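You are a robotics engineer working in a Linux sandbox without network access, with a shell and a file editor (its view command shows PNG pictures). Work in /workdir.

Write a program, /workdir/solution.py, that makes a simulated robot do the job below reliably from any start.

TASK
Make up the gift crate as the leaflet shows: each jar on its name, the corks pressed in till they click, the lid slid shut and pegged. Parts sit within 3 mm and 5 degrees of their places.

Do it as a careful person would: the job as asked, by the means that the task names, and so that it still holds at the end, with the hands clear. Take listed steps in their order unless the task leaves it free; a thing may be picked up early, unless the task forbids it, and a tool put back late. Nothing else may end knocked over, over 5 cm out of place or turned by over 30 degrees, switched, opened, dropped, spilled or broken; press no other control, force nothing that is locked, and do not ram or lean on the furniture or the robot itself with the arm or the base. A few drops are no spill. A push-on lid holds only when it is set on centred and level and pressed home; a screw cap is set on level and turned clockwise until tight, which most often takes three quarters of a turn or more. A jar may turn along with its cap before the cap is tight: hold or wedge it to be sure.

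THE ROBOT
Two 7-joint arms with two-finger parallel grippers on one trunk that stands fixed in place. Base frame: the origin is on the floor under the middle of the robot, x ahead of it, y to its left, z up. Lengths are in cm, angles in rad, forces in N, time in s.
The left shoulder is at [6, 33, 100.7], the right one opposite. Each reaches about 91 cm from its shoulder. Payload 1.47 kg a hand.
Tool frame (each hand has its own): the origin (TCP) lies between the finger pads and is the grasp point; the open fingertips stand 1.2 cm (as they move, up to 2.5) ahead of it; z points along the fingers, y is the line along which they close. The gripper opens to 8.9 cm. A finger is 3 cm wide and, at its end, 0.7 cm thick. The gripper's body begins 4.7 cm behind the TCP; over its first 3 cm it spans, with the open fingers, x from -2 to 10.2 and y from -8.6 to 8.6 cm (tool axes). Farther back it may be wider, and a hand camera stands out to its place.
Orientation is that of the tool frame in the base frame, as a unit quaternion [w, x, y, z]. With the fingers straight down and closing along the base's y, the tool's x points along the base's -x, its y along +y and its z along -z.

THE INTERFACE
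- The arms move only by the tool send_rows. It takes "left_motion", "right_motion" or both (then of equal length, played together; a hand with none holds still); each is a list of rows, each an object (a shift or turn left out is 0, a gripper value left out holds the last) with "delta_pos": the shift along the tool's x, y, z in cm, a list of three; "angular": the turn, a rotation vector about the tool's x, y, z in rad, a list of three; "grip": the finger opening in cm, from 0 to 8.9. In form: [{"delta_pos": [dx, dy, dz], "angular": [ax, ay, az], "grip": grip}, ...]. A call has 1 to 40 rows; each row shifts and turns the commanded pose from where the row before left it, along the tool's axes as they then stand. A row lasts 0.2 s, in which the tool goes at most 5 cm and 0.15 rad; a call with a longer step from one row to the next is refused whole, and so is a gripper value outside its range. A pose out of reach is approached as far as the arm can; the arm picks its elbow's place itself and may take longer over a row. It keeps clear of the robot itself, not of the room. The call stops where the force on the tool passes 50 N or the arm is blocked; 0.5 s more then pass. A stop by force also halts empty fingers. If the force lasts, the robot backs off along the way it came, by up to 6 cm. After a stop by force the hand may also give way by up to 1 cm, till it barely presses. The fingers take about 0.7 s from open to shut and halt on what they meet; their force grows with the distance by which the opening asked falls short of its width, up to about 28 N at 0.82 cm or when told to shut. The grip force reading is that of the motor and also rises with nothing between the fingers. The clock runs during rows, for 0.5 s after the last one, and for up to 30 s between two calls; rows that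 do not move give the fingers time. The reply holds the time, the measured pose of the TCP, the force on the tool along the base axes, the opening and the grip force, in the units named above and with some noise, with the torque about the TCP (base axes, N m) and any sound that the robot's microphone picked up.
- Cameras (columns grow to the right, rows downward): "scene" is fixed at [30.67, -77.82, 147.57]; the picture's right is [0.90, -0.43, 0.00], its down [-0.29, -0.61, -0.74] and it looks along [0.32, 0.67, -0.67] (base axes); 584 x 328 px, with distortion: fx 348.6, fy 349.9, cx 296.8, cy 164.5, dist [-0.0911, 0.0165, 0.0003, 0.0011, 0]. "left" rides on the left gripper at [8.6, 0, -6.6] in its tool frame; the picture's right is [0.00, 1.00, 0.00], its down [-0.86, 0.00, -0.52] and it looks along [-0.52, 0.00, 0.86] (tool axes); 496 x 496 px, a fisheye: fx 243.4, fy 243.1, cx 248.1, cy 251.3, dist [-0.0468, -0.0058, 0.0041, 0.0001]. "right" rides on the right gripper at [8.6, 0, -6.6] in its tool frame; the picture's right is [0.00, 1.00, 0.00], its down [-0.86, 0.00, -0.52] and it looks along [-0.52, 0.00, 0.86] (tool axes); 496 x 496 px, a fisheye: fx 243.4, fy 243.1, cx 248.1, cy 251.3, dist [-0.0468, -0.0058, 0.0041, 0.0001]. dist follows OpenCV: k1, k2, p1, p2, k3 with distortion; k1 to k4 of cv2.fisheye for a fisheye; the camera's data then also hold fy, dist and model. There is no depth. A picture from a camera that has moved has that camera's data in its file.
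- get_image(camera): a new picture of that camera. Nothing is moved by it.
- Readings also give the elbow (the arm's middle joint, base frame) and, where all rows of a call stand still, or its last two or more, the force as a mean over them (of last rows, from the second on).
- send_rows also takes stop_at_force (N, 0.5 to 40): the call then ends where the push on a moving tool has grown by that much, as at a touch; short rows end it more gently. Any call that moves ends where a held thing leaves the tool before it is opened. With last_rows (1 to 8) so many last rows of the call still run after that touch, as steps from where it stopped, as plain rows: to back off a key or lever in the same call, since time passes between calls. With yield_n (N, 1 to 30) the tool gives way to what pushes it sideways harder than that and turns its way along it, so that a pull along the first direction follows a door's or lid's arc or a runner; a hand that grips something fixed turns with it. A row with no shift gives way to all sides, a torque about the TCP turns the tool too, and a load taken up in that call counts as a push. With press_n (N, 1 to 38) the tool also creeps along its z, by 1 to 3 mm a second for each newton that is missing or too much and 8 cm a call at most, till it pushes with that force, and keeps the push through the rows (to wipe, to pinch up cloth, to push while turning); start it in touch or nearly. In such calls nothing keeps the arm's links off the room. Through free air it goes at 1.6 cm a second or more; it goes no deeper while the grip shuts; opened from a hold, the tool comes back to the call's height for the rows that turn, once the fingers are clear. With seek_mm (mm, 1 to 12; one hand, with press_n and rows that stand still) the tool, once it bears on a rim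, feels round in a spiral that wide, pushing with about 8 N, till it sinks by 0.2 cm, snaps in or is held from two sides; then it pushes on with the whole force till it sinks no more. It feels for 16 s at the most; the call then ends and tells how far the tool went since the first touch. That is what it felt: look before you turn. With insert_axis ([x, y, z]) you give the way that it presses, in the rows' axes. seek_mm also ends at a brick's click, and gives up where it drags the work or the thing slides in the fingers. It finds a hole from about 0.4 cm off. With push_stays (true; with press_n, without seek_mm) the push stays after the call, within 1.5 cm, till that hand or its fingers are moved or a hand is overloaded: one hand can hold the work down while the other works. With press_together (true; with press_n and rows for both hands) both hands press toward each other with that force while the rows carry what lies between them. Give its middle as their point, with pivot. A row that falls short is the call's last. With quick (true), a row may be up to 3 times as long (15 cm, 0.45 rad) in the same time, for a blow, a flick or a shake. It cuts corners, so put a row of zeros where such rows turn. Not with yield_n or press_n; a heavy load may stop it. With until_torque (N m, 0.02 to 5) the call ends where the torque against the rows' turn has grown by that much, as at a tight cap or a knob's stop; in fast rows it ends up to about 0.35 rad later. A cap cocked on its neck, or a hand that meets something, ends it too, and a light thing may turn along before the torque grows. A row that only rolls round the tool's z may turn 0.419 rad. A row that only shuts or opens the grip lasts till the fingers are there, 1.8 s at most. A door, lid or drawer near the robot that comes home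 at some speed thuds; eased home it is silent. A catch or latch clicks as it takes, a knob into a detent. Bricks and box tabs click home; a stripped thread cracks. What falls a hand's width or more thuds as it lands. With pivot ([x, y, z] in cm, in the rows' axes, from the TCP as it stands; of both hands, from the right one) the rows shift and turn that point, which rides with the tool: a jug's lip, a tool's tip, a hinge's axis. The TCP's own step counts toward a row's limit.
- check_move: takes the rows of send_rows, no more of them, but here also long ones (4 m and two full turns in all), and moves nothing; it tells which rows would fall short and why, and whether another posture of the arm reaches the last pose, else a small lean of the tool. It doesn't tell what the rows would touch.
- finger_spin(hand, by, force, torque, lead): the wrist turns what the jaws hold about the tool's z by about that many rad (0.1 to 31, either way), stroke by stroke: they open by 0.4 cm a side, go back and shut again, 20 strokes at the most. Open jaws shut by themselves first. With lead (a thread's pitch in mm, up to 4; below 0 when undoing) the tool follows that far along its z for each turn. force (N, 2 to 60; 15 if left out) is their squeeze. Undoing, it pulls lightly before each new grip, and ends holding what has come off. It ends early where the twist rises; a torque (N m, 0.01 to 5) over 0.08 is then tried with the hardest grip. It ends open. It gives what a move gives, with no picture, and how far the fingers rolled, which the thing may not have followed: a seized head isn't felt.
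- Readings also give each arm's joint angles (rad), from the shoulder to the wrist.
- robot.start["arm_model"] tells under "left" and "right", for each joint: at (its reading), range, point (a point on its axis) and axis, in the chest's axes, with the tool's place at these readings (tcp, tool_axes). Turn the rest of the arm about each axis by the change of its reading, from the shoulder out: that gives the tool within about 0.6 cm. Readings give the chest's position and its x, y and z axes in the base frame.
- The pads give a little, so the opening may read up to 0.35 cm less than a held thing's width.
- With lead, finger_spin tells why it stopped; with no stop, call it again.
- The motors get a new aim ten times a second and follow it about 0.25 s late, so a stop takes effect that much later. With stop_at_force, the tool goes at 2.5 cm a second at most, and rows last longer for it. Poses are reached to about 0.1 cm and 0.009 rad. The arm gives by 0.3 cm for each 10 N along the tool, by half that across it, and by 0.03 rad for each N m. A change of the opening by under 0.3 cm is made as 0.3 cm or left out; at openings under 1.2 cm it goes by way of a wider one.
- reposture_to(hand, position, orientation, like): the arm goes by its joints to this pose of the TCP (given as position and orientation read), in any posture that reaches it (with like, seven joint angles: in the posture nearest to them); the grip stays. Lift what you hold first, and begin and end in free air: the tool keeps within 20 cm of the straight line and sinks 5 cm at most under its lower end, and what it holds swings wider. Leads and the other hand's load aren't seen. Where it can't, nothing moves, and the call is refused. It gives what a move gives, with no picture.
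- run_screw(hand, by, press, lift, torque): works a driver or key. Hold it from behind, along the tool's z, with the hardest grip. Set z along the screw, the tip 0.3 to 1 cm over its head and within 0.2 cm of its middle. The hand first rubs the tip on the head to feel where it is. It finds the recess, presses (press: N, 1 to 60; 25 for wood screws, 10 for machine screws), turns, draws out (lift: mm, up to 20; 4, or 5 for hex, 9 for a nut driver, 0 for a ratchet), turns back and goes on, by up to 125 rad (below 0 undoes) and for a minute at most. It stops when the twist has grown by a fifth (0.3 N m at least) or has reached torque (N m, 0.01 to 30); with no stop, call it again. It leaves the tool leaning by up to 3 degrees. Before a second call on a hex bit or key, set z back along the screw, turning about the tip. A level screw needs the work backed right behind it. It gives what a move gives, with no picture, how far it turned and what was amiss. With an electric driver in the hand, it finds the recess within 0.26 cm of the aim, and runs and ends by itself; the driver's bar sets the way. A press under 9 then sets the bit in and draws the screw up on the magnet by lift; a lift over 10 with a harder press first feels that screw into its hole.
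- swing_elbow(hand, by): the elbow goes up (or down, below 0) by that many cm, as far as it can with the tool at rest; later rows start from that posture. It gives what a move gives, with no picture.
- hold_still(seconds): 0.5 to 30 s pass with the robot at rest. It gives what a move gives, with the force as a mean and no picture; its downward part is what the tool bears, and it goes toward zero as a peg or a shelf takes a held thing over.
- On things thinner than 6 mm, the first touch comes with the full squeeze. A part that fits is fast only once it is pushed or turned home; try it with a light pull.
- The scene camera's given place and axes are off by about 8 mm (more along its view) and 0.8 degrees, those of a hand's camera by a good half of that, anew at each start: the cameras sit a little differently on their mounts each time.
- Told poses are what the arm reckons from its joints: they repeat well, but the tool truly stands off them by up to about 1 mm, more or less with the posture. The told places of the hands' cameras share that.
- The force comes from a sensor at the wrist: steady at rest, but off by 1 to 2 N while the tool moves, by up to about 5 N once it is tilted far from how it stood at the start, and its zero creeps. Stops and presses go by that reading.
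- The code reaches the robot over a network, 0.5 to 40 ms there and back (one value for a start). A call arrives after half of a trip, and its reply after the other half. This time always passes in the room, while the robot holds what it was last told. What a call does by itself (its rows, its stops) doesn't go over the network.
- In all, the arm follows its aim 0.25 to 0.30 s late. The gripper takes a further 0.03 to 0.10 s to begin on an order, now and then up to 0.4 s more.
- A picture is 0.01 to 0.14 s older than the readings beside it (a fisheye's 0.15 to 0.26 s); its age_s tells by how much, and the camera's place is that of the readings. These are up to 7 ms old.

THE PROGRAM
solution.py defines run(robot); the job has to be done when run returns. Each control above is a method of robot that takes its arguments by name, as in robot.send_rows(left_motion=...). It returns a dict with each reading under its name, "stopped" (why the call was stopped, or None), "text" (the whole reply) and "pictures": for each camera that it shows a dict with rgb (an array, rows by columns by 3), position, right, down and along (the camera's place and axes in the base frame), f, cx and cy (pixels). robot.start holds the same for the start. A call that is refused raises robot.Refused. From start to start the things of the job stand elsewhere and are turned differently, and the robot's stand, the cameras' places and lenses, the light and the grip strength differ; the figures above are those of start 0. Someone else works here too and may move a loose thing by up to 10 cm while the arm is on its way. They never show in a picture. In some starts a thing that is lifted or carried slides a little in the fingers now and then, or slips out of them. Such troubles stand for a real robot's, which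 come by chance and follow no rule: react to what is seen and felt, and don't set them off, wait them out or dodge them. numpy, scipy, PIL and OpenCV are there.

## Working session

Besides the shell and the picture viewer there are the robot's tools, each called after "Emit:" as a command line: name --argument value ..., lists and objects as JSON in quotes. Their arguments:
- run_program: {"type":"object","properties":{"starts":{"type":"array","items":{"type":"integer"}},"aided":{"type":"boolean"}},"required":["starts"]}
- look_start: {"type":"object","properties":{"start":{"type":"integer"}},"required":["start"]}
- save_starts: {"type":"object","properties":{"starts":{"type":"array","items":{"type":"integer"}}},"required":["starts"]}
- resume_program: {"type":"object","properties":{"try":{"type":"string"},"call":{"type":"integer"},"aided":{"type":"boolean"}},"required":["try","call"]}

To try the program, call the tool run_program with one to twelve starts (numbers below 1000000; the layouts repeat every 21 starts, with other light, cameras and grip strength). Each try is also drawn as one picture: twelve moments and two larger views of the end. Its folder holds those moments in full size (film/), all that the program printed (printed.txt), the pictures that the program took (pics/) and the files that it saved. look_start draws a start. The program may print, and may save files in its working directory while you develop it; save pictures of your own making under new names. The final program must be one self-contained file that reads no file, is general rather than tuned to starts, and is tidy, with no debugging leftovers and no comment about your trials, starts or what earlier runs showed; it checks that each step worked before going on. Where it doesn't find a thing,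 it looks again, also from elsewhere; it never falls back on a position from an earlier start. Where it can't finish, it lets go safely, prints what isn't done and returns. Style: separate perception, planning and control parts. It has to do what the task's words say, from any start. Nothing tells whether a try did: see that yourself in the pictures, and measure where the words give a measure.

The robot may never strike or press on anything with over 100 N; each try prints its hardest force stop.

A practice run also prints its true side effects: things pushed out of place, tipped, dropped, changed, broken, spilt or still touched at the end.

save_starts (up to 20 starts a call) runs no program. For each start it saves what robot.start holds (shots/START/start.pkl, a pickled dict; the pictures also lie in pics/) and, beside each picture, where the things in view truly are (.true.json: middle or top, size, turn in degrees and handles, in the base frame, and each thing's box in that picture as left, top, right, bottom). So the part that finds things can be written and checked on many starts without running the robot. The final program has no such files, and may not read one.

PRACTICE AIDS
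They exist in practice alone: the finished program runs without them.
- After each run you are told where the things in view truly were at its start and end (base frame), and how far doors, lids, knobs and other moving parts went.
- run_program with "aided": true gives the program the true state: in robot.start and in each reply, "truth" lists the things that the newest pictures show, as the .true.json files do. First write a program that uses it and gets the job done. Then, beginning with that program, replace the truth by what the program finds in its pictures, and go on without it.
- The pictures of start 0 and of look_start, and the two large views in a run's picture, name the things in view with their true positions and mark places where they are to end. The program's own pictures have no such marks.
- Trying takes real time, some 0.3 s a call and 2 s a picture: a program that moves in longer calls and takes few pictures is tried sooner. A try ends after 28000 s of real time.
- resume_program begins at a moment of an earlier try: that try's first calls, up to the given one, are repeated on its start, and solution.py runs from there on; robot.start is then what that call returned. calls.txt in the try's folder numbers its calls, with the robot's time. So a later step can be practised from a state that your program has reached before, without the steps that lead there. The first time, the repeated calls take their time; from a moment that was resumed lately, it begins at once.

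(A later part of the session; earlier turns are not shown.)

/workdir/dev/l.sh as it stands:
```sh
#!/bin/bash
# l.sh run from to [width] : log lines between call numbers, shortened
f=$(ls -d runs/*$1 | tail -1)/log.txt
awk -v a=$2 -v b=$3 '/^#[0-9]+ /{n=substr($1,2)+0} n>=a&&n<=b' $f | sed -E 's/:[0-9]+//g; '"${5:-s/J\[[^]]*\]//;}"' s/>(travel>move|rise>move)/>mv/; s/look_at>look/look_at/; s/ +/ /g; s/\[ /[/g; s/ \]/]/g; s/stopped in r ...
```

```bash
cd /workdir; cat src/20_kit.py; dev/s2.sh 023
```

```text
# ======================================================================================
# The kit: shapes and colours of its parts, each in a frame under its middle
# ======================================================================================

TABLE_TOP, TABLE_EDGE = 74.0, 50.0
TABLE_RGB = np.array([86.0, 109.0, 132.0])
# Colour under the light that gives the table TABLE_RGB, and the spread of its tone.
COLOURS = {
    "table": (TABLE_RGB, (0.10, 0.10, 1.2)),
    "wood": ((150, 126, 84), (0.16, 0.25, 1.0)),
    "plywood": ((156, 124, 80), (0.08, 0.12, 0.9)),
    "label": ((140, 140, 134), (0.10, 0.14, 1.0)),
    "cork": ((140, 113, 77), (0.12, 0.18, 0.7)),
    "bar": ((84, 57, 41), (0.13, 0.16, 0.5)),
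    "hole": ((30, 24, 18), (0.30, 0.40, 0.5)),
    "pesto": ((71, 116, 50), (0.20, 0.35, 0.9)),
    "olive": ((45, 44, 47), (0.08, 0.09, 0.35)),
    "pepper": ((133, 42, 33), (0.25, 0.25, 0.9)),
    "honey": ((170, 143, 56), (0.12, 0.28, 0.7)),
    "salt": ((176, 182, 184), (0.07, 0.08, 0.33)),
    "chilli": ((160, 96, 40), (0.18, 0.35, 0.8)),
    "juniper": ((60, 48, 86), (0.16, 0.22, 0.8)),
    "saffron": ((168, 150, 44), (0.12, 0.35, 0.8)),
}
BACK_ROW = ("pesto", "olive", "pepper", "honey")
FRONT_ROW = ("salt", "chilli", "juniper", "saffron")

# The crate's x runs towards its low end, where the lid goes in; its y points to the back.
PITCH = 6.4
FLOOR, RIM, SILL = 0.6, 7.4, 6.3
GUIDE_TOP = 4.5
CELLS = {name: np.array([PITCH * (i - 1.5), y, FLOOR])
         for row, y in ((BACK_ROW, PITCH / 2), (FRONT_ROW, -PITCH / 2)) for i, name in enumerate(row)}
HOLES = [np.array([13.6, y, SILL]) for y in (4.0, -4.0)]
DIVIDER_HEIGHT, STAND_LIFT = 3.6, 0.4
LID_PLATE, BAR_X, BAR_TOP = 0.42, 12.76, 1.93
CAPPED_HEIGHT, OPEN_HEIGHT = 5.3, 4.2
CORK_RADIUS, CORK_PLUG, CORK_HEIGHT = 1.76, 0.75, 1.9
PEG_SHANK, PEG_HEIGHT = 3.1, 4.5
ACROSS, END_TO_END, FACE_TO_FACE = ring(1.0, 0.0, 24), np.array([UP, -UP]), np.array([(0, 1, 0), (0, -1, 0)], float)


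class Outline:
    """The silhouette of a convex set of points; it may be known to show one colour against another."""

    def __init__(self, points, inside=None, outside="table", spot=False):
        self.points, self.spot = np.asarray(points, float), spot
        self.colours = (inside, outside) if inside else None

    def trace(self, eye, spacing):
        """Points on the silhouette seen from the eye, and the way it runs at each."""
        ahead = unit(self.points.mean(0) - eye)
        across = unit(np.cross(ahead, [0.31, 0.57, 0.76]))
        rays = self.points - eye
        flat = rays @ np.stack([across, np.cross(ahead, across)], 1) / np.maximum(rays @ ahead, 1e-3)[:, None]
        loop = self.points[ConvexHull(flat, qhull_options="QJ").vertices]
        return sample_segments(loop, np.roll(loop, -1, 0), spacing)


class Edges:
    """The border of a flat upward face, given anticlockwise from above, with sides left out."""

    spot = False

    def __init__(self, corners, z, inside, outside="table", sides=None):
        loop = np.c_[corners, np.full(len(corners), z)]
        sides = list(range(len(loop))) if sides is None else list(sides)
        self.starts, self.ends = loop[sides], np.roll(loop, -1, 0)[sides]
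        self.colours = (inside, outside)

    def trace(self, eye, spacing):
        points, ways = sample_segments(self.starts, self.ends, spacing)
        return points, -ways


def sample_segments(starts, ends, spacing):
    lengths = np.linalg.norm(ends - starts, axis=1)
    bounds = np.r_[0, np.cumsum(lengths)]
    count = max(16, int(bounds[-1] / spacing))
    at = (np.arange(count) + 0.5) * bounds[-1] / count
    index = np.searchsorted(bounds, at) - 1
    ways = unit(ends - starts)[index]
    return starts[index] + ways * (at - bounds[index])[:, None], ways


def rectangle(xs, ys):
    return np.array([(xs[0], ys[0]), (xs[1], ys[0]), (xs[1], ys[1]), (xs[0], ys[1])], float)


def lathe(*profile):
    return np.vstack([ring(radius, z) for radius, z in profile])


def prism(corners, zs):
    return np.vstack([np.c_[corners, np.full(len(corners), z)] for z in zs])


class Sketch:
    """A rough drawing of a part, for seeking it in any pose: dabs of its colours and strokes along its edges.

    A dab is (point, normal, area, colour), a stroke (point, way, length, normal on one side, on the other).
    """

    def __init__(self, dabs, strokes, hull):
        self.dabs, self.normals, self.areas, colours = (np.array(column) for column in zip(*dabs))
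        self.palette, self.colours = np.unique(colours, return_inverse=True)
        self.strokes, self.ways, self.lengths, *self.sides = (np.array(column, float) for column in zip(*strokes))
        self.hull, self.middle = hull, (hull.min(0) + hull.max(0)) / 2


def lathe_sketch(profile, colours):
    """A round part, given from the middle of its foot to that of its top, as drawn from its x side."""
    corners = np.array([(radius, 0.0, z) for radius, z in profile])
    middles, ways = (corners[1:] + corners[:-1]) / 2, np.diff(corners, axis=0)
    lengths, normals = np.linalg.norm(ways, axis=1), np.cross((0.0, 1.0, 0.0), unit(ways))
    dabs, strokes = [], []
    for spin in map(turn_z, np.radians(np.arange(0, 360, 40))):
        dabs += [(spin @ p, spin @ n, length * p[0], colour) for p, n, length, colour in zip(middles, normals, lengths, colours)
                 if (spin @ n)[0] > 0.3 or abs(n[2]) > 0.5]
        strokes += [(spin @ p, spin[:, 1], 0.7 * p[0], spin @ a, spin @ b) for p, a, b in zip(corners[1:], normals, normals[1:])
                    if spin[0, 0] > 0 or abs(a[2]) + abs(b[2]) > 0.5]
    for spin, (p, way, length) in product(map(turn_z, (np.pi / 2, -np.pi / 2)), zip(middles, ways, lengths)):
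        if way[2] > 0.7:
            strokes += [(spin @ (p + k * way), spin @ unit(way), length, (1, 0, 0), (1, 0, 0)) for k in (-0.25, 0.25)]
    return Sketch(dabs, strokes, np.vstack([ring(radius, z, 12) for radius, z in profile[1:-1]]))


def divider_sketch(half, slots, slot_zs):
    faces = FACE_TO_FACE
    xs = np.linspace(1 - half, half - 1, 2 * int(half / 2))
    dabs = [((x, 0, z), normal, 1.0, "plywood") for x, z, normal in product(xs, (0.7, 2.9), faces)]
    strokes = [((x, 0, z), (1, 0, 0), 2.0, *faces) for x, z in product(xs, (0, DIVIDER_HEIGHT))]
    strokes += [((x, 0, z), UP, 2.0, *faces) for x, z in product((-half, half), (0.7, 1.8, 2.9))]
    strokes += [((x + dx, 0, z), UP, 0.7, *faces) for x, dx in product(slots, (-0.2, 0.2)) for z in np.linspace(*slot_zs, 4)[1:3]]
    hull = np.vstack([line((-half, y, z), (half, y, z), 0.8) for y, z in product((-0.15, 0.15), (0, DIVIDER_HEIGHT))])
    return Sketch(dabs, strokes, hull)


def lid_sketch():
    xs, ys = np.linspace(-11.5, 10.0, 6), np.linspace(-5.0, 5.0, 3)
    dabs = [((x, y, LID_PLATE), UP, 1.0, "wood") for x, y in product(xs, ys)]
    dabs += [((BAR_X, y, BAR_TOP), UP, 3.0, "bar") for y in ys]
    strokes = [((x, y, LID_PLATE), (1, 0, 0), 1.0, UP, UP) for x, y in product(xs, (-6.75, 6.75))]
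    strokes += [((x, y, z), (0, 1, 0), 1.0, UP, UP)
                for (x, z), y in product(((-13.55, LID_PLATE), (12.0, BAR_TOP), (13.6, BAR_TOP)), ys)]
    hull = [(x, y, 0.0) for x, y in product(np.linspace(-13.6, 13.6, 18), np.linspace(-6.75, 6.75, 9))]
    return Sketch(dabs, strokes, np.vstack([hull, line((BAR_X, -6.25, BAR_TOP), (BAR_X, 6.25, BAR_TOP), 3.0)]))


class Shape:
    """A kind of part: its colour, plan and heights for the search, its contours and its solids.

    The contours show from above while it stands; the silhouette shows from any side and on any ground.
    A part that may fall has a sketch to be sought by and pinches to be picked up by, each given as
    (cost, point between the pads, lines to close along, width there, how far the tips may go past the point).
    """

    def __init__(self, colour, plan, heights, contours, solids, silhouette=None, stand=(), min_score=0.5):
        self.colour, self.plan, self.heights, self.min_score = colour, np.array(plan, float), heights, min_score
        self.contours, self.silhouette, self.solids = contours, silhouette or contours, solids
        self.sketch, self.pinches, self.slots = None, [], ()
        self.stand, self.lift = stand, STAND_LIFT if stand else 0.0
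        self.round = len(plan) > 8
        self.radius = float(np.linalg.norm(self.plan, axis=1).max())
        self.width = float(np.ptp(self.plan, axis=0).min())
        corners = np.c_[self.plan, np.zeros(len(plan))]
        self.underside = np.vstack([line(corners[k - 1], corners[k], 0.5)[1:] for k in range(len(plan))])

    @property
    def hull(self):
        return self.sketch.hull if self.sketch else self.underside


def name_dots():
    return [Outline(ring(1.1, 0) + CELLS[name] + (0, 0.8, 0), name, "wood", spot=True) for name in CELLS]


def crate_shape():
    outer, inner = rectangle((-13.6, 14.4), (-7.2, 7.2)), rectangle((-12.8, 12.0), (-6.4, 6.4))
    contours = [Edges(outer, RIM, "wood", sides=(0, 2, 3)),
                Edges(inner[::-1], RIM, "wood", "hole", sides=(0, 2, 3)),
                Edges(rectangle((12.8, 14.4), (-6.2, 6.2)), SILL, "wood", sides=(1,)),
                Edges(rectangle((12.8, 14.4), (-6.2, 6.2)), SILL, "wood", "hole", sides=(3,))]
    contours += [Outline(ring(0.36, 0) + hole, "hole", "wood", spot=True) for hole in HOLES]
    solids = [Solid.box((-13.6, 14.4), (-7.2, 7.2), (0, FLOOR)),
              Solid.box((-13.6, -12.8), (-7.2, 7.2), (0, RIM)),
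              Solid.box((12.8, 14.4), (-7.2, 7.2), (0, SILL)),
              Solid.box((-13.6, 14.4), (6.4, 7.2), (0, RIM)),
              Solid.box((-13.6, 14.4), (-7.2, -6.4), (0, RIM))]
    for s in (-1, 1):
        solids += [Solid.box((x - 0.6, x + 0.6), (s * 5.6, s * 6.4), (0, GUIDE_TOP)) for x in (-PITCH, 0, PITCH)]
        solids += [Solid.box((s * 12.0, s * 12.8), (-0.6, 0.6), (0, GUIDE_TOP)),
                   Solid.box((-13.2, 14.4), (s * 6.4, s * 6.8), (SILL, SILL + 0.5))]
    return Shape("wood", outer, (0, RIM), contours + name_dots(), solids, min_score=0.28)


def divider_shape(length, clips_at, slots, slot_zs):
    half, top = length / 2, DIVIDER_HEIGHT
    side = [(-half, 0), (half, 0), (half, top - 0.3), (half - 0.3, top), (0.3 - half, top), (-half, top - 0.3)]
    points = [(x, y, z) for x, z in side for y in (-0.15, 0.15)]
    stand = [Solid.box((x - 0.6, x + 0.6), (-y, y), (-STAND_LIFT, z))
             for x in (-clips_at, clips_at) for y, z in ((2.25, 0.0), (0.9, 1.05))]
    stand.append(Solid.box((-clips_at, clips_at), (-2.25, -1.2), (-STAND_LIFT, 0.0)))
    shape = Shape("wood", rectangle((-half, half), (-0.15, 0.15)), (0, top), [Outline(points, "wood")],
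                  [Solid.box((-half, half), (-0.15, 0.15), (0, top))], [Outline(points)], stand, 0.38)
    shape.sketch = divider_sketch(half, slots, slot_zs)
    shape.slots = np.array([(x, 0.0, z) for x, z in product(slots, np.linspace(*slot_zs, 8)[1:-1])])
    for x in np.linspace(1.2 - half, half - 1.2, 2 * int(half) - 1):
        shape.pinches += [(0.05 * abs(x), (x, 0, top / 2), END_TO_END, top, (0.8, 0.45, 0.2))]
        shape.pinches += [(0.05 * abs(x), (x, 0, z), FACE_TO_FACE, 0.3, (0.6,)) for z in (0.7, top - 0.7)]
    return shape


def jar_shape(name):
    if name in BACK_ROW:
        top, radius, rings = CAPPED_HEIGHT, 2.08, [ring(2.08, CAPPED_HEIGHT - 0.11)]
    else:
        top, radius, rings = OPEN_HEIGHT, 2.02, [ring(2.0, OPEN_HEIGHT - 0.06), ring(1.46, OPEN_HEIGHT - 0.2)]
    body = np.vstack([lathe((1.95, 0.0), (2.1, 0.3), (2.1, 3.0)), rings[0]])
    shape = Shape(name, ring(radius, 0, 24)[:, :2], (2.2, top), [Outline(points) for points in rings],
                  [Solid.cylinder(2.1, (0, top))], [Outline(body)] + [Outline(points) for points in rings])
    profile = [(0, 0), (2.05, 0), (2.1, 0.5), (2.1, 1.9), (radius, top)] + [(1.46, top)] * (name in FRONT_ROW) + [(0, top)]
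    shape.sketch = lathe_sketch(profile, [name, name, "label", name, name, name])
    shape.pinches = [(0.2 * z, (0, 0, z), ACROSS, 4.1, (1.2, 0.6, 0.0, -0.6)) for z in (0.8, top / 2, top - 0.8)]
    shape.pinches += [(1.2, (0, 0, top / 2), END_TO_END, top, (0.6, -0.3, -1.1))]
    return shape


def cork_shape():
    top = ring(CORK_RADIUS, CORK_HEIGHT)
    head = np.vstack([ring(CORK_RADIUS, CORK_PLUG), top])
    plug = lathe((1.35, 0.0), (1.42, CORK_PLUG))
    solids = [Solid.cylinder(CORK_RADIUS, (CORK_PLUG, CORK_HEIGHT)), Solid.cylinder(1.4, (0, CORK_PLUG))]
    shape = Shape("cork", top[::2, :2], (CORK_PLUG, CORK_HEIGHT), [Outline(top)], solids,
                  [Outline(head), Outline(top), Outline(plug)], min_score=0.6)
    profile = [(0, 0), (1.35, 0), (1.42, CORK_PLUG), (CORK_RADIUS, CORK_PLUG), (CORK_RADIUS, CORK_HEIGHT), (0, CORK_HEIGHT)]
    shape.sketch = lathe_sketch(profile, ["cork"] * 5)
    shape.pinches = [(0.0, (0, 0, 1.35), ACROSS, 2 * CORK_RADIUS, (0.9, 0.4, 0.0)),
                     (0.5, (0, 0, CORK_HEIGHT / 2), END_TO_END, CORK_HEIGHT, (0.8, 0.0, -0.6))]
    return shape


def lid_shape():
    plate = [(-13.53, 6.4), (-13.53, -6.4), (-12.7, -6.72), (11.95, -6.72), (11.95, 6.72), (-12.7, 6.72)]
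    contours = [Edges(plate, LID_PLATE, "wood", sides=(0, 2, 4)),
                Edges(plate, LID_PLATE, "wood", "bar", sides=(3,)),
                Edges(rectangle((12.0, 13.6), (-6.3, 6.3)), BAR_TOP, "bar", sides=(0, 1, 2)),
                Edges(rectangle((-10.35, 8.74), (-4.53, 4.53)), LID_PLATE, "wood", "wood")]
    contours += [Outline(ring(0.36, BAR_TOP) + (BAR_X, hole[1], 0), "hole", "bar", spot=True) for hole in HOLES]
    solids = [Solid.box((-13.6, 12.0), (-6.75, 6.75), (0, LID_PLATE)),
              Solid.box((12.0, 13.6), (-6.25, 6.25), (0, BAR_TOP))]
    shape = Shape("wood", rectangle((-13.6, 13.9), (-6.75, 6.75)), (0, LID_PLATE), contours, solids)
    shape.sketch = lid_sketch()
    return shape


def peg_shape():
    head = lathe((0.8, PEG_SHANK), (0.8, PEG_HEIGHT - 0.12), (0.7, PEG_HEIGHT))
    shank = lathe((0.15, 0.0), (0.25, 0.25), (0.25, PEG_SHANK))
    solids = [Solid.cylinder(0.8, (PEG_SHANK, PEG_HEIGHT)), Solid.cylinder(0.25, (0, PEG_SHANK))]
    shape = Shape("pepper", ring(0.8, 0, 16)[:, :2], (PEG_SHANK, PEG_HEIGHT), [Outline(head)], solids,
                  [Outline(head), Outline(shank)], [Solid.cylinder(2.9, (-STAND_LIFT, 2.0))], 0.42)
    profile = [(0, 0), (0.25, 0), (0.25, PEG_SHANK), (0.8, PEG_SHANK), (0.8, PEG_HEIGHT), (0, PEG_HEIGHT)]
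    shape.sketch = lathe_sketch(profile, ["wood"] * 2 + ["pepper"] * 3)
    shape.pinches = [(0.0, (0, 0, 1.3), ACROSS, 0.5, (0.8, 0.45, 0.25)), (0.5, (0, 0, 3.8), ACROSS, 1.6, (0.6, 0.2))]
    return shape


def leaflet_solids():
    """The leaflet leans back from its foot; x runs along the foot and y away from the robot."""
    return [Solid.box((-22.0, 22.0), (0.47 * z - 0.5, 18.0), (z, z + 1.5)) for z in np.arange(0.0, 27.0, 1.5)]


CRATE, LID, CORK, PEG = crate_shape(), lid_shape(), cork_shape(), peg_shape()
LONG_DIVIDER = divider_shape(25.5, 9.4, (-PITCH, 0.0, PITCH), (1.8, DIVIDER_HEIGHT))
SHORT_DIVIDER = divider_shape(12.7, 3.9, (0.0,), (0.0, 1.8))
JARS = {name: jar_shape(name) for name in CELLS}
== 023_start50
  the honey jar #330 | D F94(10,-3,3,t90) S H !fingers met something way honey jar#375; F102(10,-2,2,t90) S H !honey jar or neighbour has moved#399; F110(10,-2,2,t90) S H !honey jar or neighbour has moved#423; F118(10,-2,3,t83) S !honey jar is not under fingers#439; S H !honey jar or neighbour has moved#453; GGAVEUP
  the honey jar #454 | GERROR  GGAVEUP
  the saffron jar #606 | D F176(10,-4,3,t90) S F183(10,-4,3,t90) S x2 F206(10,-4,3,t90) S F220(10,-3,3,t90) S !saffron jar could not be brought over#766; F234(10,-3,3,t90) S x5 !saffron jar could not be brought over#833; S x2 F246(10,-3,3,t90) S F252(10,-3,3,t90) S x2 !saffron jar could not be brought over#896; S F260(10,-3,3,t90) S F274(10,-3,3,t90) S x3 !saffron jar could not be brought over#974; S F283(10,-3,3,t90) S F289(10,-3,3,t90) S x3 !saffron jar could not be brought over#1037; GGAVEUP
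  the saffron jar #1038 | !no way get at saffron jar#1040; !saffron jar is not seen in its cell; x5 GGAVEUP
  the saffron jar's cork #1255 | D F363(-31,-15,1,t0) !crate can't be made out#1311; !crate can't be made out#1341; !crate can't be made out#1370; !crate can't be made out#1399; !crate can't be made out#1429; GGAVEUP
  the saffron jar's cork #1436 | !saffron jar is not seen in its cell; x6 GGAVEUP
  the last check of the jars #1518 | !pepper jar stays off its name#1559; !pepper jar stays off its name#1600; !pepper jar stays off its name#1641; !pepper jar stays off its name#1682; !pepper jar stays off its name#1723; !pepper jar stays off its name#1764; GGAVEUP
  the last check of the jars #1765 | GERROR  GGAVEUP
  the last check of the jars #1772 | !saffron jar is not seen in its cell; x6 GGAVEUP
  peg 2 #1942 | D F540(29,-13,1,t82) L H
  ok: short:F36(11,-17,1,t92)H pesto:F58(-38,15,3,t0) pepper:F77(-31,6,2,t90)H salt:F129(-42,1,2,t0) chilli:F144(-30,-5,2,t90)H juniper:F157(-9,-11,2,t0) salt:F333(-21,-7,1,t0) chilli:F343(-4,-3,6,t52)H lid:F520(30,0,1,t0)
== 023_start51
  the pesto jar #197 | D F62(-19,-9,2,t90) H !pesto jar or neighbour has moved#234; F70(-21,10,3,t0) H F77(-22,-12,1,t0)
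  the salt jar #412 | D !salt jar is nowhere be seen; x5 GGAVEUP
  the salt jar #949 | GERROR  GGAVEUP
  the salt jar's cork #1083 | GERROR  GGAVEUP
  the salt jar's cork #1083 | GERROR  GGAVEUP
  the last check of the jars #1231 | GERROR  GGAVEUP
  peg 2 #1310 | D F438(16,-4,2,t155) H !right arm falls short#1336; H !right arm falls short#1343; H !peg or neighbour has moved#1352; F446(16,-4,2,t152) H
  ok: short:F35(32,-13,2,t0) short:F46(8,0,4,t84)H olive:F89(-33,12,3,t2) chilli:F361(-31,1,2,t0) juniper:F372(-4,-3,7,t0) juniper:F394(-14,-12,1,t16) saffron:F406(-34,-12,1,t0)
== 023_start52
  the pesto jar #160 | D F51(-31,-1,2,t90) F57(-23,0,2,t0) S H
  the salt jar's cork #462 | D F116(-10,-3,5,t2) L
  peg 1 #837 | D F200(18,2,1,t90) H !fingers did not close peg#865; F206(17,3,1,t90) L !peg or neighbour has moved#879; F212(17,3,1,t90) L !fingers did not close peg#897; F218(16,3,1,t82) S !no way get at peg#908; S !no way get at peg#911; GGAVEUP
  peg 2 #912 | S !no way get at peg#914; S !no way get at peg#917; S !no way get at peg#920; S !no way get at peg#923; S !no way get at peg#926; S !no way get at peg#929; GGAVEUP
  ok: olive:F72(-4,3,3,t0) salt:F90(-16,-4,2,t0) chilli:F134(-18,-12,1,t0) juniper:F148(-2,-5,7,t0) lid:F184(32,7,1,t0)
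== 023_start53
  the salt jar #375 | D F101(-44,8,2,t0) F111(-42,0,2,t0)
  the salt jar's cork #558 | D F149(-10,-3,5,t0) L
  peg 1 #878 | D F221(27,-1,1,t83) H !peg does not go into its hole#940; !left arm falls short#946; !left arm falls short#951; !left arm falls short#956; !left arm falls short#961; !left arm falls short#966; GGAVEUP
  peg 2 #966 | !peg or neighbour has moved#976; !left arm falls short#982; !left arm falls short#987; !left arm falls short#992; !left arm falls short#997; !left arm falls short#1002; !left arm falls short#1007; GGAVEUP !left arm falls short#1012; !left arm falls short#1017; !left arm falls short#1022; !left arm falls short#1027; !left arm falls short#1032; !left arm falls short#1037; !left arm falls short#1042;
  ok: short:F31(26,-13,2,t0) short:F46(-3,-1,4,t93)H pesto:F63(-41,21,3,t0) pepper:F84(-28,11,2,t90)H juniper:F125(-30,5,2,t0) saffron:F136(-18,-10,2,t0) chilli:F165(-29,-12,1,t0) juniper:F179(-17,-12,1,t0) saffron:F189(-40,-7,1,t0)
== 023_start54
  the long divider #73 | !long divider slipped out fingers#82; F30(5,-10,0,t90) H
  the pepper jar #276 | D F81(-32,4,2,t90) H !pepper jar or neighbour has moved#311; F89(-37,8,2,t0) H
  the honey jar #373 | !honey jar slipped out fingers#382; F102(-10,15,3,t4)
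  peg 1 #903 | D F216(41,-16,3,t0) !peg slipped out fingers#931; F222(19,1,1,t85) L H !fingers did not close peg#965; F230(16,-11,1,t83) H !peg does not go into its hole#1020;
  ok: short:F45(17,-12,2,t0) salt:F119(-31,12,2,t180)H juniper:F140(-25,-2,2,t0) saffron:F157(1,-10,2,t90)H juniper:F180(-20,-5,1,t0)
== 023_start55
  short divider 3 #197 | !short divider or neighbour has moved#204; F60(24,-11,3,t8)
  the salt jar's cork #470 | D F126(-10,-3,5,t0) L
  peg 2 #778 | D F193(21,-2,1,t90) H !peg slipped out fingers#815; F203(-9,1,7,t78) H
  ok: long:F29(0,0,2,t3) short:F44(19,-11,4,t72)H olive:F77(-39,7,3,t0) salt:F96(-43,-3,2,t0) saffron:F115(-15,-10,2,t0) chilli:F138(-3,-3,5,t0) juniper:F148(-33,-15,1,t0)
```

```bash
cd /workdir; dev/l.sh 023_start53 915 953 260 ';'
```

```text
#915 PIC 226 l hover>look held peg off [0.07 0.1 -0.02] tilt 3
 fit wood15 [68.66 -4.46 80.3] y-87.0 t0.0 moved [0.07 -0.02 0] n139 sh0.97 dbt0.02 sliding lid err [-0.04 0.14]
#916 2092s r look>head_for>move p[71.68 -35.27 86.75] a[85 51 -0] F[0 -0.6 -0.3] w8.87 g0.0 J[-0.4 0.9 0.2 1.1 0.7 1.4 -2] 
#917 PIC 227 r hover>check_hold>look held peg off [0.07 0.1 -0.02] tilt 3
 fit pepper1 [73.25 -17.11 83.47] y-36.9 t0.5 moved [0.02 0 0] n54 sh0.95 dbt0.06 lid peg err [-0.06 -0.1]
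#918 2093s l hover>move p[71.25 -17.07 88.62] a[3 45 -0] F[0.3 -1.9 0.1] w1.56 g27.0 J[1 1.2 -0.7 0.9 0 0.7 1] 
#919 2097s l lower>creep p[71.29 -17.19 85.24] a[3 45 0] F[0.6 -2 0.4] w1.56 g26.9 J[1 1.2 -0.7 0.8 0 0.6 1] TOUCH
#920 2100s l set_peg>press p[71.32 -17.27 85.17] a[3 46 -0] F[-3.5 2 9.9] w1.56 g27.0 J[1 1.3 -0.7 0.8 0 0.6 1] 
#921 2103s l set_peg>mv p[71.31 -17.22 87.69] a[3 45 -0] F[0.6 -1.5 -0.3] w1.56 g27.0 J[1 1.2 -0.7 0.8 0 0.7 1] 
#922 2104s l set_peg>mv p[71.36 -17.26 88.54] a[3 46 -0] F[0.6 -1.5 -0.2] w1.56 g27.2 J[1 1.2 -0.7 0.8 0 0.7 1] 
#923 2106s l travel>head_for>move p[71.31 -17.12 88.5] a[3 45 -0] F[1.1 -1.6 -0.2] w1.56 g26.9 J[1 1.2 -0.7 0.8 0 0.7 1] 
#924 PIC 228 l hover>look held peg off [0.04 -0.09 -0.1] tilt 2
 fit wood15 [68.84 -4.72 80.3] y-86.8 t0.0 moved [0.17 0 0] n114 sh0.97 dbt0.02 sliding lid err [0.04 0.08]
#925 2107s r look>head_for>move p[71.79 -35.16 86.65] a[85 51 -0] F[0.1 -0.6 -0.5] w8.87 g0.1 J[-0.4 0.9 0.2 1.1 0.7 1.4 -2] 
#926 PIC 229 r hover>check_hold>look held peg off [0.04 -0.09 -0] tilt 2
 fit pepper1 [73.43 -17.01 83.24] y-36.9 t0.4 moved [0.01 0 -0.09] n57 sh0.90 dbt0.05 lid peg err [0.02 0.09]
#927 2108s l hover>move p[71.46 -17.28 88.52] a[3 45 -0] F[0.3 -1.7 0.2] w1.56 g27.0 J[1 1.2 -0.7 0.8 0 0.7 1] 
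#928 2112s l lower>creep p[71.47 -17.36 85.3] a[3 45 -0] F[0.5 -1.5 0.7] w1.56 g27.0 J[1 1.3 -0.7 0.8 0 0.7 1] TOUCH
#929 2115s l set_peg>press p[71.47 -17.44 85.16] a[3 46 -0] F[-2 0.9 10.1] w1.56 g27.1 J[1 1.3 -0.7 0.8 0 0.6 1] 
#930 2118s l set_peg>mv p[71.52 -17.36 87.69] a[3 45 -0] F[0.5 -1.5 -0.1] w1.51 g26.8 J[1 1.2 -0.7 0.8 0 0.7 1] 
#931 2120s l set_peg>mv p[71.47 -17.46 88.49] a[3 46 -0] F[0.4 -1.6 -0.4] w1.51 g27.1 J[1 1.2 -0.7 0.8 0 0.7 1] 
#932 2121s l travel>head_for>move p[71.47 -17.36 88.61] a[3 45 0] F[0.3 -1.8 -0.4] w1.51 g26.7 J[1 1.2 -0.7 0.8 0 0.7 1] 
#933 PIC 230 l hover>look held peg off [0.08 -0.06 -0.11] tilt 2
 fit wood15 [68.9 -4.88 80.3] y-86.6 t0.0 moved [0.05 0.02 0] n114 sh0.97 dbt0.02 sliding lid err [0 0.12]
#934 2122s r look>head_for>move p[71.95 -35.34 86.73] a[85 51 -0] F[0 -0.1 -0.3] w8.87 g0.1 J[-0.4 0.9 0.2 1.1 0.7 1.4 -2] 
#935 PIC 231 r hover>check_hold>look held peg off [0.08 -0.06 -0.11] tilt 2
 fit pepper1 [73.61 -17.23 83.24] y-36.9 t0.2 moved [0.01 0 0.04] n56 sh0.92 dbt0.07 lid peg err [0.01 0.07]
#936 2124s l hover>move p[71.59 -17.49 88.5] a[3 45 0] F[0.2 -1.2 -0.6] w1.51 g27.2 J[1 1.2 -0.7 0.8 0 0.7 1] 
#937 2127s l lower>creep p[71.61 -17.56 85.2] a[3 45 0] F[0.9 -1.5 0.3] w1.51 g26.9 J[1 1.3 -0.7 0.8 0 0.7 1] TOUCH
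#938 2130s l set_peg>press p[71.63 -17.61 85.16] a[3 46 0] F[-1.8 1.1 10] w1.51 g26.9 J[1 1.3 -0.7 0.8 0 0.7 1] 
#939 2133s l set_peg>mv p[71.65 -17.54 87.68] a[3 45 -0] F[0.5 -1.8 0] w1.51 g26.9 J[1 1.2 -0.7 0.8 0 0.7 1] 
#940 2134s l set_peg>mv p[71.6 -17.57 88.5] a[3 46 1] F[0.7 -1.3 0.2] w1.51 g27.0 J[1 1.2 -0.7 0.8 0 0.7 1] 
PRINT Trouble with peg 1: the peg does not go into its hole.
STEP 44 peg 1 after call 940
#941 2138s r park>head_for>move p[57.9 -41.92 96.1] a[0 6 -0] F[-0.5 -0.6 0] w8.87 g0.1 J[0 0.1 -0.2 1.9 0 1 -0.2] 
#942 2140s l travel>head_for>move p[70.91 -18.93 89.14] a[5 46 1] F[0.5 -1.4 0.1] w1.51 g26.8 J[0.9 1.4 -0.7 0.4 0 0.9 1] 
#943 2146s l travel>head_for>move p[58.05 41.95 95.99] a[0 6 -0] F[-0.1 -1.5 -0.1] w1.51 g26.7 J[0.5 0.2 -0.7 1.9 0.2 1 -0.3] 
#944 2148s l let_go>set_down>travel>reposture p[57.99 41.98 96.18] a[0 6 -0] F[-0.2 -1.7 0.2] w1.51 g27.1 J[0.1 0.1 -0.3 1.9 0.1 1 -0.2] 
#945 2154s l travel>head_for>move p[58.93 -19.41 90.72] a[28 33 0] F[0.5 -1.4 -0.1] w1.51 g26.9 J[1 1.2 -0.1 0.4 -0.5 1.4 1.5] 
#946 2155s l travel>head_for>move p[58.3 -19.79 86.93] a[28 33 -0] F[0.3 -1.4 -0.3] w1.51 g27.1 J[0.9 1.2 0 0.6 -0.6 1.3 1.6] 
PRINT Trouble with peg 1: the left arm falls short.
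STEP 44 peg 1 after call 946
#947 2156s l travel>head_for>move p[58.2 -20.32 88.33] a[28 34 0] F[0.5 -1.8 -0.2] w1.51 g26.7 J[1 1.3 0 0.4 -0.6 1.4 1.5] 
#948 2163s l travel>head_for>move p[58.04 42.02 96.07] a[0 6 -0] F[0.5 -2.2 0.5] w1.51 g26.8 J[-0.1 0.1 -0.1 1.9 0 1 -0.2] 
#949 2164s l let_go>set_down>travel>reposture p[58.05 42 96.18] a[0 6 -0] F[0.2 -1.8 0.1] w1.51 g26.7 J[0 0.1 -0.2 1.9 0.1 1 -0.2] 
#950 2170s l travel>head_for>move p[59.01 -19.36 90.63] a[28 33 0] F[0.3 -2.1 -0.5] w1.51 g26.8 J[1 1.3 -0.1 0.3 -0.5 1.5 1.5] 
#951 2172s l travel>head_for>move p[58.33 -19.74 86.85] a[28 33 0] F[0.6 -1.4 -0.2] w1.51 g26.9 J[1 1.2 -0.2 0.7 -0.4 1.3 1.6] 
PRINT Trouble with peg 1: the left arm falls short.
STEP 44 peg 1 after call 951
#952 2173s l travel>head_for>move p[58.31 -20.26 88.32] a[28 34 -0] F[0.3 -2.2 0.2] w1.51 g27.1 J[1 1.3 -0.2 0.4 -0.4 1.4 1.5] 
#953 2180s l travel>head_for>move p[58.11 42.04 96.18] a[0 6 0] F[-0.2 -2 -0.2] w1.51 g26.5 J[0.1 0.1 -0.3 1.9 0.1 1 -0.2] 
```

```bash
cd /workdir; cat dev/lib.py; cat dev/log.py; cat dev/force.py; cat dev/rs.py
```

```text
import glob,pickle,time,sys
for _f in sorted(glob.glob('/workdir/src/*.py')): exec(compile(open(_f).read(),_f,'exec'))
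np.set_printoptions(precision=3,suppress=True,linewidth=170)
def mkview(d,err=np.zeros(6)): return View(d['pic'],d['read'][d['side']+'_position'],d['read'][d['side']+'_grip_width'],err)
def truth(d,name):
    T=d['truth'] if isinstance(d['truth'],list) else d['truth']['things']
    return [t for t in T if t['name']==name]
def draw(view,items,scale=2,blockers=(),mask=False,crop=None):
    im=cv2.resize(np.clip(view.rgb*1.3,0,255).astype(np.uint8),None,fx=scale,fy=scale,interpolation=cv2.INTER_CUBIC)
    pts=[]
    for shape,frame in items:
        m=Matches(view,shape,frame,2,blockers); ok=m.agreeing(frame); uv=(view.project(frame(m.points))+0.5)*scale-0.5; pts.append(uv)
        for p,o in zip(uv,ok): cv2.circle(im,tuple(np.round(p*8).astype(int)),8,(0,255,0) if o else (255,0,255),-1,cv2.LINE_AA,3)
    if mask:
        for s in gripper_solids(view.opening):
            c=s.placed(view.tool).corners()
            for i in range(8):
                for j in (1,2,4):
                    if not i&j: cv2.polylines(im,[np.round((view.project(line(c[i],c[i|j],0.5))+.5)*scale).astype(np.int32)],False,(0,255,255),1)
    if crop is not None:
        c=np.round((view.project(crop[0])+.5)*scale).astype(int); r=crop[1]
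        im=np.pad(im,((r,r),(r,r),(0,0)))[max(c[1],0):max(c[1],0)+2*r,max(c[0],0):max(c[0],0)+2*r]
    return im
def sheet(f,ims,cols):
    H=max(i.shape[0] for i in ims);W=max(i.shape[1] for i in ims)
    ims=[np.pad(i,((0,H-i.shape[0]),(0,W-i.shape[1]),(0,0))) for i in ims]
    while len(ims)%cols: ims.append(ims[0]*0)
    cv2.imwrite(f,np.ascontiguousarray(np.vstack([np.hstack(ims[j:j+cols]) for j in range(0,len(ims),cols)])[...,::-1]))
def load(run):
    if not run.startswith('runs/'): run=sorted(glob.glob(f'runs/*{run}'))[-1]
    out=[]
    with open(run+'/data.pkl','rb') as f:
        while True:
            try: out.append(pickle.load(f))
            except EOFError: return out
def V(d):
    pic=dict(d['pic']); pic['rgb']=cv2.imdecode(pic['rgb'],1); return View(pic,d['p'],d['opening'],d['err'])
def shape_of(n): return {'crate':CRATE,'cork':CORK,'lid':LID,'long divider':LONG_DIVIDER,'short divider':SHORT_DIVIDER,'peg':PEG}.get(n) or JARS[n.split()[0]]
def S(d):
    sc=Scene(); st=d.get('state')
    if not st:
        for n,p,R,packed in d['things']:
            t=sc.add(n,shape_of(n),Frame(p,R)); t.stand=[]
            if n=='crate': sc.crate=t
            if packed: t.set(Frame(p,R),sc.crate)
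        if d['hold']: sc.held=min([t for t in sc.things if t.name==d['hold'][0]],key=lambda t:np.linalg.norm(t.frame.p-d['p']))
        return sc
    SO=lambda L:[Solid(Frame(*f),h,r) for f,h,r in L]; sc.fixtures=SO(st['fixtures'])
    for n,f,packed,lost,stand in st['things']:
        t=sc.add(n,shape_of(n),Frame())
        if n=='crate': sc.crate=t
        t.local,t.carrier,t.lost,t.stand=Frame(*f),sc.crate if packed else None,lost,SO(stand)
    if st['held'] is not None: sc.held=sc.things[st['held']]
    return sc
def holder(d):
    """side, tool frame, hold, opening of the hand that holds"""
    for k,(e,h,pose,hold,op) in d['state']['hands'].items():
        if hold: return k,Frame(*pose),Frame(*hold),op
def raw(v,scale=1): return cv2.resize(np.clip(v.rgb*1.2,0,255).astype(np.uint8),None,fx=scale,fy=scale,interpolation=cv2.INTER_CUBIC)
def states(run):
    run=sorted(glob.glob(f'runs/*{run}'))[-1]; out=[]
    with open(run+'/states.pkl','rb') as f:
        while True:
            try: out.append(pickle.load(f))
            except EOFError: return out
# dev wrappers: log every call, keep every picture
import pickle,time,inspect,traceback
np.set_printoptions(precision=2,suppress=True,linewidth=170)
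LOG=open('log.txt','w'); PICS=open('data.pkl','wb'); NP=[0]; TRUTH=[None]; NCALL=[0]; LAST=[None]
def log(*a): print(*a,file=LOG,flush=True)
_print=print
def print(*a,**k):
    _print(*a,**k)
    if 'file' not in k: log('PRINT',*a)
def where():
    return '>'.join([f'{f.function}:{f.lineno}' if f.function not in('send','call','attempt','run','wrapped') else '' for f in inspect.stack(0)[2:9] if f.function not in('send','call','attempt','run','wrapped','<module>','_run_code')][::-1])
def things(o):
    t=o.get('truth'); return None if t is None else (t if isinstance(t,list) else t['things'])
class Spy:
    def __init__(s,r): s.r=r; s.start=r.start; s.Refused=r.Refused; s.job=None
    def get_image(s,camera):
        o=s.r.get_image(camera=camera); NCALL[0]+=1; h=s.job.arms.hands[camera]; sc=s.job.scene
        pic=dict(o['pictures'][camera]); pic['rgb']=cv2.imencode('.png',np.ascontiguousarray(pic['rgb']))[1]
        pickle.dump(dict(n=NP[0],side=camera,pic=pic,p=h.pose.p,opening=h.opening,err=h.mount_error,truth=things(o),where=where(),
            hold=None if not h.hold else (sc.held.name,h.hold.p,h.hold.R),state=state(s.job),things=[(t.name,t.frame.p,t.frame.R,t.packed) for t in sc.things]),PICS); PICS.flush()
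        x=''
        if things(o):
            TRUTH[0]=things(o)
            h=next((q for q in s.job.arms.hands.values() if q.hold),h)
            if h.hold:
                c=sc.held.frame([0,0,np.mean([0,sc.held.shape.heights[1]])])
                T=[t for t in things(o) if sc.held.name in t['name']]
                if T: t=min(T,key=lambda t:np.linalg.norm(t['centre']-c)); x=f"held {sc.held.name} off {(t['centre']-c)@turn_z(h.pose.yaw)} tilt {t.get('tilt')}"
        log(f'#{NCALL[0]} PIC {NP[0]} {camera[0]} {where()}',x); NP[0]+=1
        return o
    def __getattr__(s,n):
        def f(**k):
            try: o=getattr(s.r,n)(**k)
            except s.Refused as e:
                log('REFUSED',n,{a:np.round(b,2) if a in('position','orientation','like') else b for a,b in k.items() if 'motion' not in a},e); raise
            NCALL[0]+=1; LAST[0]=o
            if n=='check_move': log(f'#{NCALL[0]} check',o['text']); return o
            side=k.get('hand') or ('left' if 'left_motion' in k else 'right')
            w,x,y,z=o[side+'_orientation']; a=np.degrees(tool_angles(Rotation.from_quat([x,y,z,w]).as_matrix()))
            extra=' '.join(l for l in o['text'].split('\n') if any(q in l.lower() for q in('sound','click','thud','heard','seek','felt','sank','short of')))
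            log(f"#{NCALL[0]} {o['time_s']:.0f}s {side[0]} {where()} p{np.array(o[side+'_position'])} a{np.round(a)} F{np.array(o[side+'_wrist_force'])} w{o[side+'_grip_width']} g{o[side+'_grasp_force']} J{np.round(o[side+'_joint angles'],1)}",o['stopped'] or '',extra)
            return o
        return f
def wrap_fn(name,show):
    fn=globals()[name]
    def wrapped(*a,**k):
        t=time.process_time(); r=fn(*a,**k); log('  ',name,show(r,*a),'%.1fs'%(time.process_time()-t)); return r
    globals()[name]=wrapped
def dg(x): return int(round(np.degrees(x)))
def opt(o): return o and f'{o.side} c{o.cost:.1f} w{o.width:.1f}/{o.opening:.1f} {o.grip.p} z{o.grip.R[:,2]} y{o.grip.R[:,1]}'
wrap_fn('plan_move',lambda r,*a:f'{opt(r[0])} to {r[0] and r[0].journey[-1].p} halfway {r[1]}')
wrap_fn('plan_taking',lambda o,*a:f'{opt(o)} of {len(a[2])}')
wrap_fn('plan_pinches',lambda r,*a:f'{len(r)} {opt(r[0]) if r else ""}')
wrap_fn('plan_handover',lambda r,*a:r and f'{opt(r[0])} -> {opt(r[1])} at {r[2].p}')
wrap_fn('plan_layout',lambda r,*a:r and r.p)
wrap_fn('plan_shove',lambda r,*a:r)
wrap_fn('find_anywhere',lambda r,*a:f'score {r[0]:.2f} {r[1](a[1].sketch.middle)} tilt {dg(r[1].tilt)}')
_find=Surveyor.find_fallen
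def find_fallen(s,t):
    _find(s,t); T=[u for u in TRUTH[0] or [] if t.name in u['name']]; u=T and min(T,key=lambda u:np.linalg.norm(u['centre']-t.middle))
    log('FOUND',t.name,'pic',NP[0]-4,t.middle,'crate',s.scene.crate.frame.local(t.middle),'tilt',dg(t.frame.tilt),u and f"true {u.get('tilt')} err {t.middle-u['centre']}")
Surveyor.find_fallen=find_fallen
wrap_fn('plan_press',lambda o,*a:o and f'{o.side} c{o.cost:.1f} ln{dg(o.lean)} y{dg(o.yaw)} {a[3:]}')
wrap_fn('calibrate',lambda r,*a:f'{r[0][:3]} {np.degrees(r[0][3:])} {r[1].p} sh{r[2]:.2f} {a[2:]}')
_Fit=Fit
class Fit(_Fit):
    def __init__(s,views,shape,frame,*a,**k):
        _Fit.__init__(s,views,shape,frame,*a,**k); x=''
        if TRUTH[0] and shape is not CORK and s.frame.tilt<0.01:
            c=s.frame([0.4 if shape is CRATE else 0,0,shape.heights[1]/2]); t=min(TRUTH[0],key=lambda t:np.linalg.norm(t['centre']-c)); x=f"{t['name']} err {(c-t['centre'])[:2]}"
        log(f'   fit {shape.colour}{shape.radius:.0f} {s.frame.p} y{np.degrees(s.frame.yaw):.1f} t{np.degrees(s.frame.tilt):.1f} moved {s.frame.p-frame.p} n{s.count} sh{s.share:.2f} dbt{s.doubt.max():.2f}',x)
def state(job):
    sc=job.scene; F=lambda f:None if f is None else (f.p,f.R); SO=lambda L:[(F(s.frame),s.half,s.round) for s in L]
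    return dict(things=[(t.name,F(t.local),t.packed,t.lost,SO(t.stand)) for t in sc.things],fixtures=SO(sc.fixtures),base=job.base.name,
        held=sc.things.index(sc.held) if sc.held else None,origin=F(job.origin),
        hands={k:(h.mount_error,h.height_error,F(h.pose),F(h.hold),h.opening) for k,h in job.arms.hands.items()})
def shape_of(n): return {'crate':CRATE,'cork':CORK,'lid':LID,'long divider':LONG_DIVIDER,'short divider':SHORT_DIVIDER,'peg':PEG}.get(n) or JARS[n.split()[0]]
def restore(job,st):
    sc=job.scene; SO=lambda L:[Solid(Frame(*f),h,r) for f,h,r in L]; sc.things=[sc.crate]; sc.fixtures=SO(st['fixtures'])
    for n,f,packed,lost,stand in st['things']:
        t=sc.crate if n=='crate' else sc.add(n,shape_of(n),Frame())
        t.local,t.carrier,t.lost,t.stand=Frame(*f),sc.crate if packed else None,lost,SO(stand)
        t.home=t.frame
        if n==st['base']: job.base=t
    for k,h in job.arms.hands.items(): h.mount_error,h.height_error=st['hands'][k][:2]; h.aimed=h.pose
class DevJob(Job):
    first=0; last=999; skip=False
    def steps(s):
        s.all=Job.steps(s); return s.all[s.first:s.last]
    def let_go(s):
        s.note(); Job.let_go(s)
    def note(s):
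        pickle.dump(dict(call=NCALL[0],step=s.k,state=state(s)),STATES); STATES.flush(); log('STEP',s.k,s.all[s.k][0],'after call',NCALL[0])
    def attempt(s,what,step,*a):
        if step!=s.let_go: s.k=s.k+1 if hasattr(s,'k') else s.first; s.note()
        return Job.attempt(s,what,step,*a)
STATES=open('states.pkl','wb')
RESUME=[None]; EXPERIMENT=[None]
def run(robot):
    spy=Spy(robot); job=spy.job=DevJob(spy)
    if RESUME[0]:
        folder,call=RESUME[0][:2]
        with open('/workdir/runs/'+folder+'/states.pkl','rb') as f:
            while True:
                d=pickle.load(f)
                if d['call']==call: break
        restore(job,d['state']); job.first=d['step']; NCALL[0]=call
        if len(RESUME[0])>2: job.last=RESUME[0][2]
    try: EXPERIMENT[0](job) if EXPERIMENT[0] else job.run()
    except Exception as e:
        log(traceback.format_exc())
        try:
            for s in SIDES: spy.get_image(s)
        except Exception: pass
        print('FAILED',repr(e),traceback.extract_tb(e.__traceback__)[-1].name,'call',NCALL[0])
    print('cpu %.0f pics %d calls %d'%(time.process_time(),NP[0],NCALL[0]))
# practice: lets things fall 0.5-6 s after they are lifted; a part that can't be recovered is skipped
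import os
RNG=np.random.default_rng(int(os.getcwd().split('start')[-1])+1000*int(os.path.basename(os.getcwd())[:3]))
ODDS={'fit_divider':0.35,'pack_jar':0.6,'set_cork':0.6,'start_lid':0.5,'set_peg':0.6}
ARMED=[False]; DUE=[None]; SPAN=[0.5,6.0]
_close=Hand.close_on
def close_on(h,plan):
    r=_close(h,plan)
    if r and ARMED[0]: ARMED[0]=False; DUE[0]=LAST[0]['time_s']+max(RNG.uniform(*SPAN),RNG.uniform(*SPAN))
    return r
Hand.close_on=close_on
_send=Hand.send
def send(h,rows,goal=None,**o):
    if not h.hold and not h.scene.held and not ARMED[0] and 'close_on' not in where(): DUE[0]=None
    if h.hold and DUE[0] is not None and not o:
        k=max(0,int((DUE[0]-LAST[0]['time_s'])/0.2)-1)
        if k<len(rows):
            DUE[0]=None; rows=[dict(r) for r in rows[:k+3]]; rows[k]['grip']=h.opening+0.7; name=h.scene.held.name
            try: _send(h,rows+[{}],None); _send(h,[{'grip':0.0},{},{},{}],None)
            finally: log('DROP',name,'call',NCALL[0],h.pose.p)
            raise Mishap('the forced drop left it in the fingers')
    return _send(h,rows,goal,**o)
Hand.send=send
_attempt=DevJob.attempt
def attempt(s,what,step,*a):
    if step==s.let_go: return _attempt(s,what,step,*a)
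    ARMED[0]=RNG.random()<ODDS.get(step.__name__,0); DUE[0]=None
    try: ok=_attempt(s,what,step,*a)
    except (IndexError,ValueError) as e:
        log('ERROR',traceback.format_exc()); ok=False
    if not ok:
        log('GAVEUP',what,step.__name__); _print('gave up',what)
        if step.__name__ not in ('pack_jar','centre_jar','set_cork','press_cork','set_peg'): return False
        s.scene.things=[t for t in s.scene.things if not t.lost]
    return True
DevJob.attempt=attempt
def print(*a,**k):
    if 'file' in k: return _print(*a,**k)
    log('PRINT',*a)
    if 'Trouble' not in str(a[0]): _print(*a)
RESUME[0]=('019_start24',int([l for l in open('/workdir/runs/019_start24/log.txt') if l.startswith('STEP 5 ')][0].split()[-1]))
def ex(job):
    L,R=job.arms.hands['left'],job.arms.hands['right']
    C=np.array([58.,0,98])
    def trial(name,A,B,oa,ob):
        log('TRIAL',name)
        try:
            for h in (L,R): h.park()
            L.travel(A,oa); log('  L err',np.linalg.norm(L.pose.p-A.p).round(2))
            pre=B.shifted(-8*B.R[:,2]); R.travel(pre,ob); log('  R pre err',np.linalg.norm(R.pose.p-pre.p).round(2))
            ok=R.creep(B,5,0.5); log('  RESULT',name,ok,np.linalg.norm(R.pose.p-B.p).round(2),np.linalg.norm(L.pose.p-A.p).round(2),[l for l in LAST[0]['text'].split('\n') if ':' not in l[:25]])
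            R.look(); R.move(pre)
        except Mishap as m: log('  RESULT',name,'mishap',m)
    q=np.pi/4
    for off in (6,3.6):
        trial(f'divider off {off}',tool_at(C,tool_axes(0,0,q)if tool_axes(0,0,q)[1,2]<0 else tool_axes(0,0,-q),3.6),tool_at(C+(off,0,0),tool_axes(0,0,q) if tool_axes(0,0,q)[1,2]>0 else tool_axes(0,0,-q),2.0),3.6,2.0)
    a=tool_axes(np.pi/2,-q); b=tool_axes(-np.pi/2,-q)
    trial('jar outer',tool_at(C+a[:,2]*1.0,a,4.2),tool_at(C-b[:,2]*2.0,b,5.6),4.2,5.6)
    a=tool_axes(-np.pi/2,q)
    trial('jar inner',tool_at(C+a[:,2]*1.0,a,4.2),tool_at(C-b[:,2]*2.0,b,5.6),4.2,5.6)
    a=tool_axes(-np.pi/2,2*q); b=tool_axes(np.pi/2,2*q)@turn_z(np.pi/2)
    trial('opposed',tool_at(C+a[:,2]*0.5,a,3.5),tool_at(C+b[:,2]*0.5,b,4.9),3.5,4.9)
    b=tool_axes(np.pi/2,2*q)@turn_z(-np.pi/2)
    trial('opposed2',tool_at(C+a[:,2]*0.5,a,3.5),tool_at(C+b[:,2]*0.5,b,4.9),3.5,4.9)
    for s in SIDES: log([j['range'] for j in job.robot_start['arm_model'][s]['joints']] if 0 else '')
EXPERIMENT[0]=ex
```

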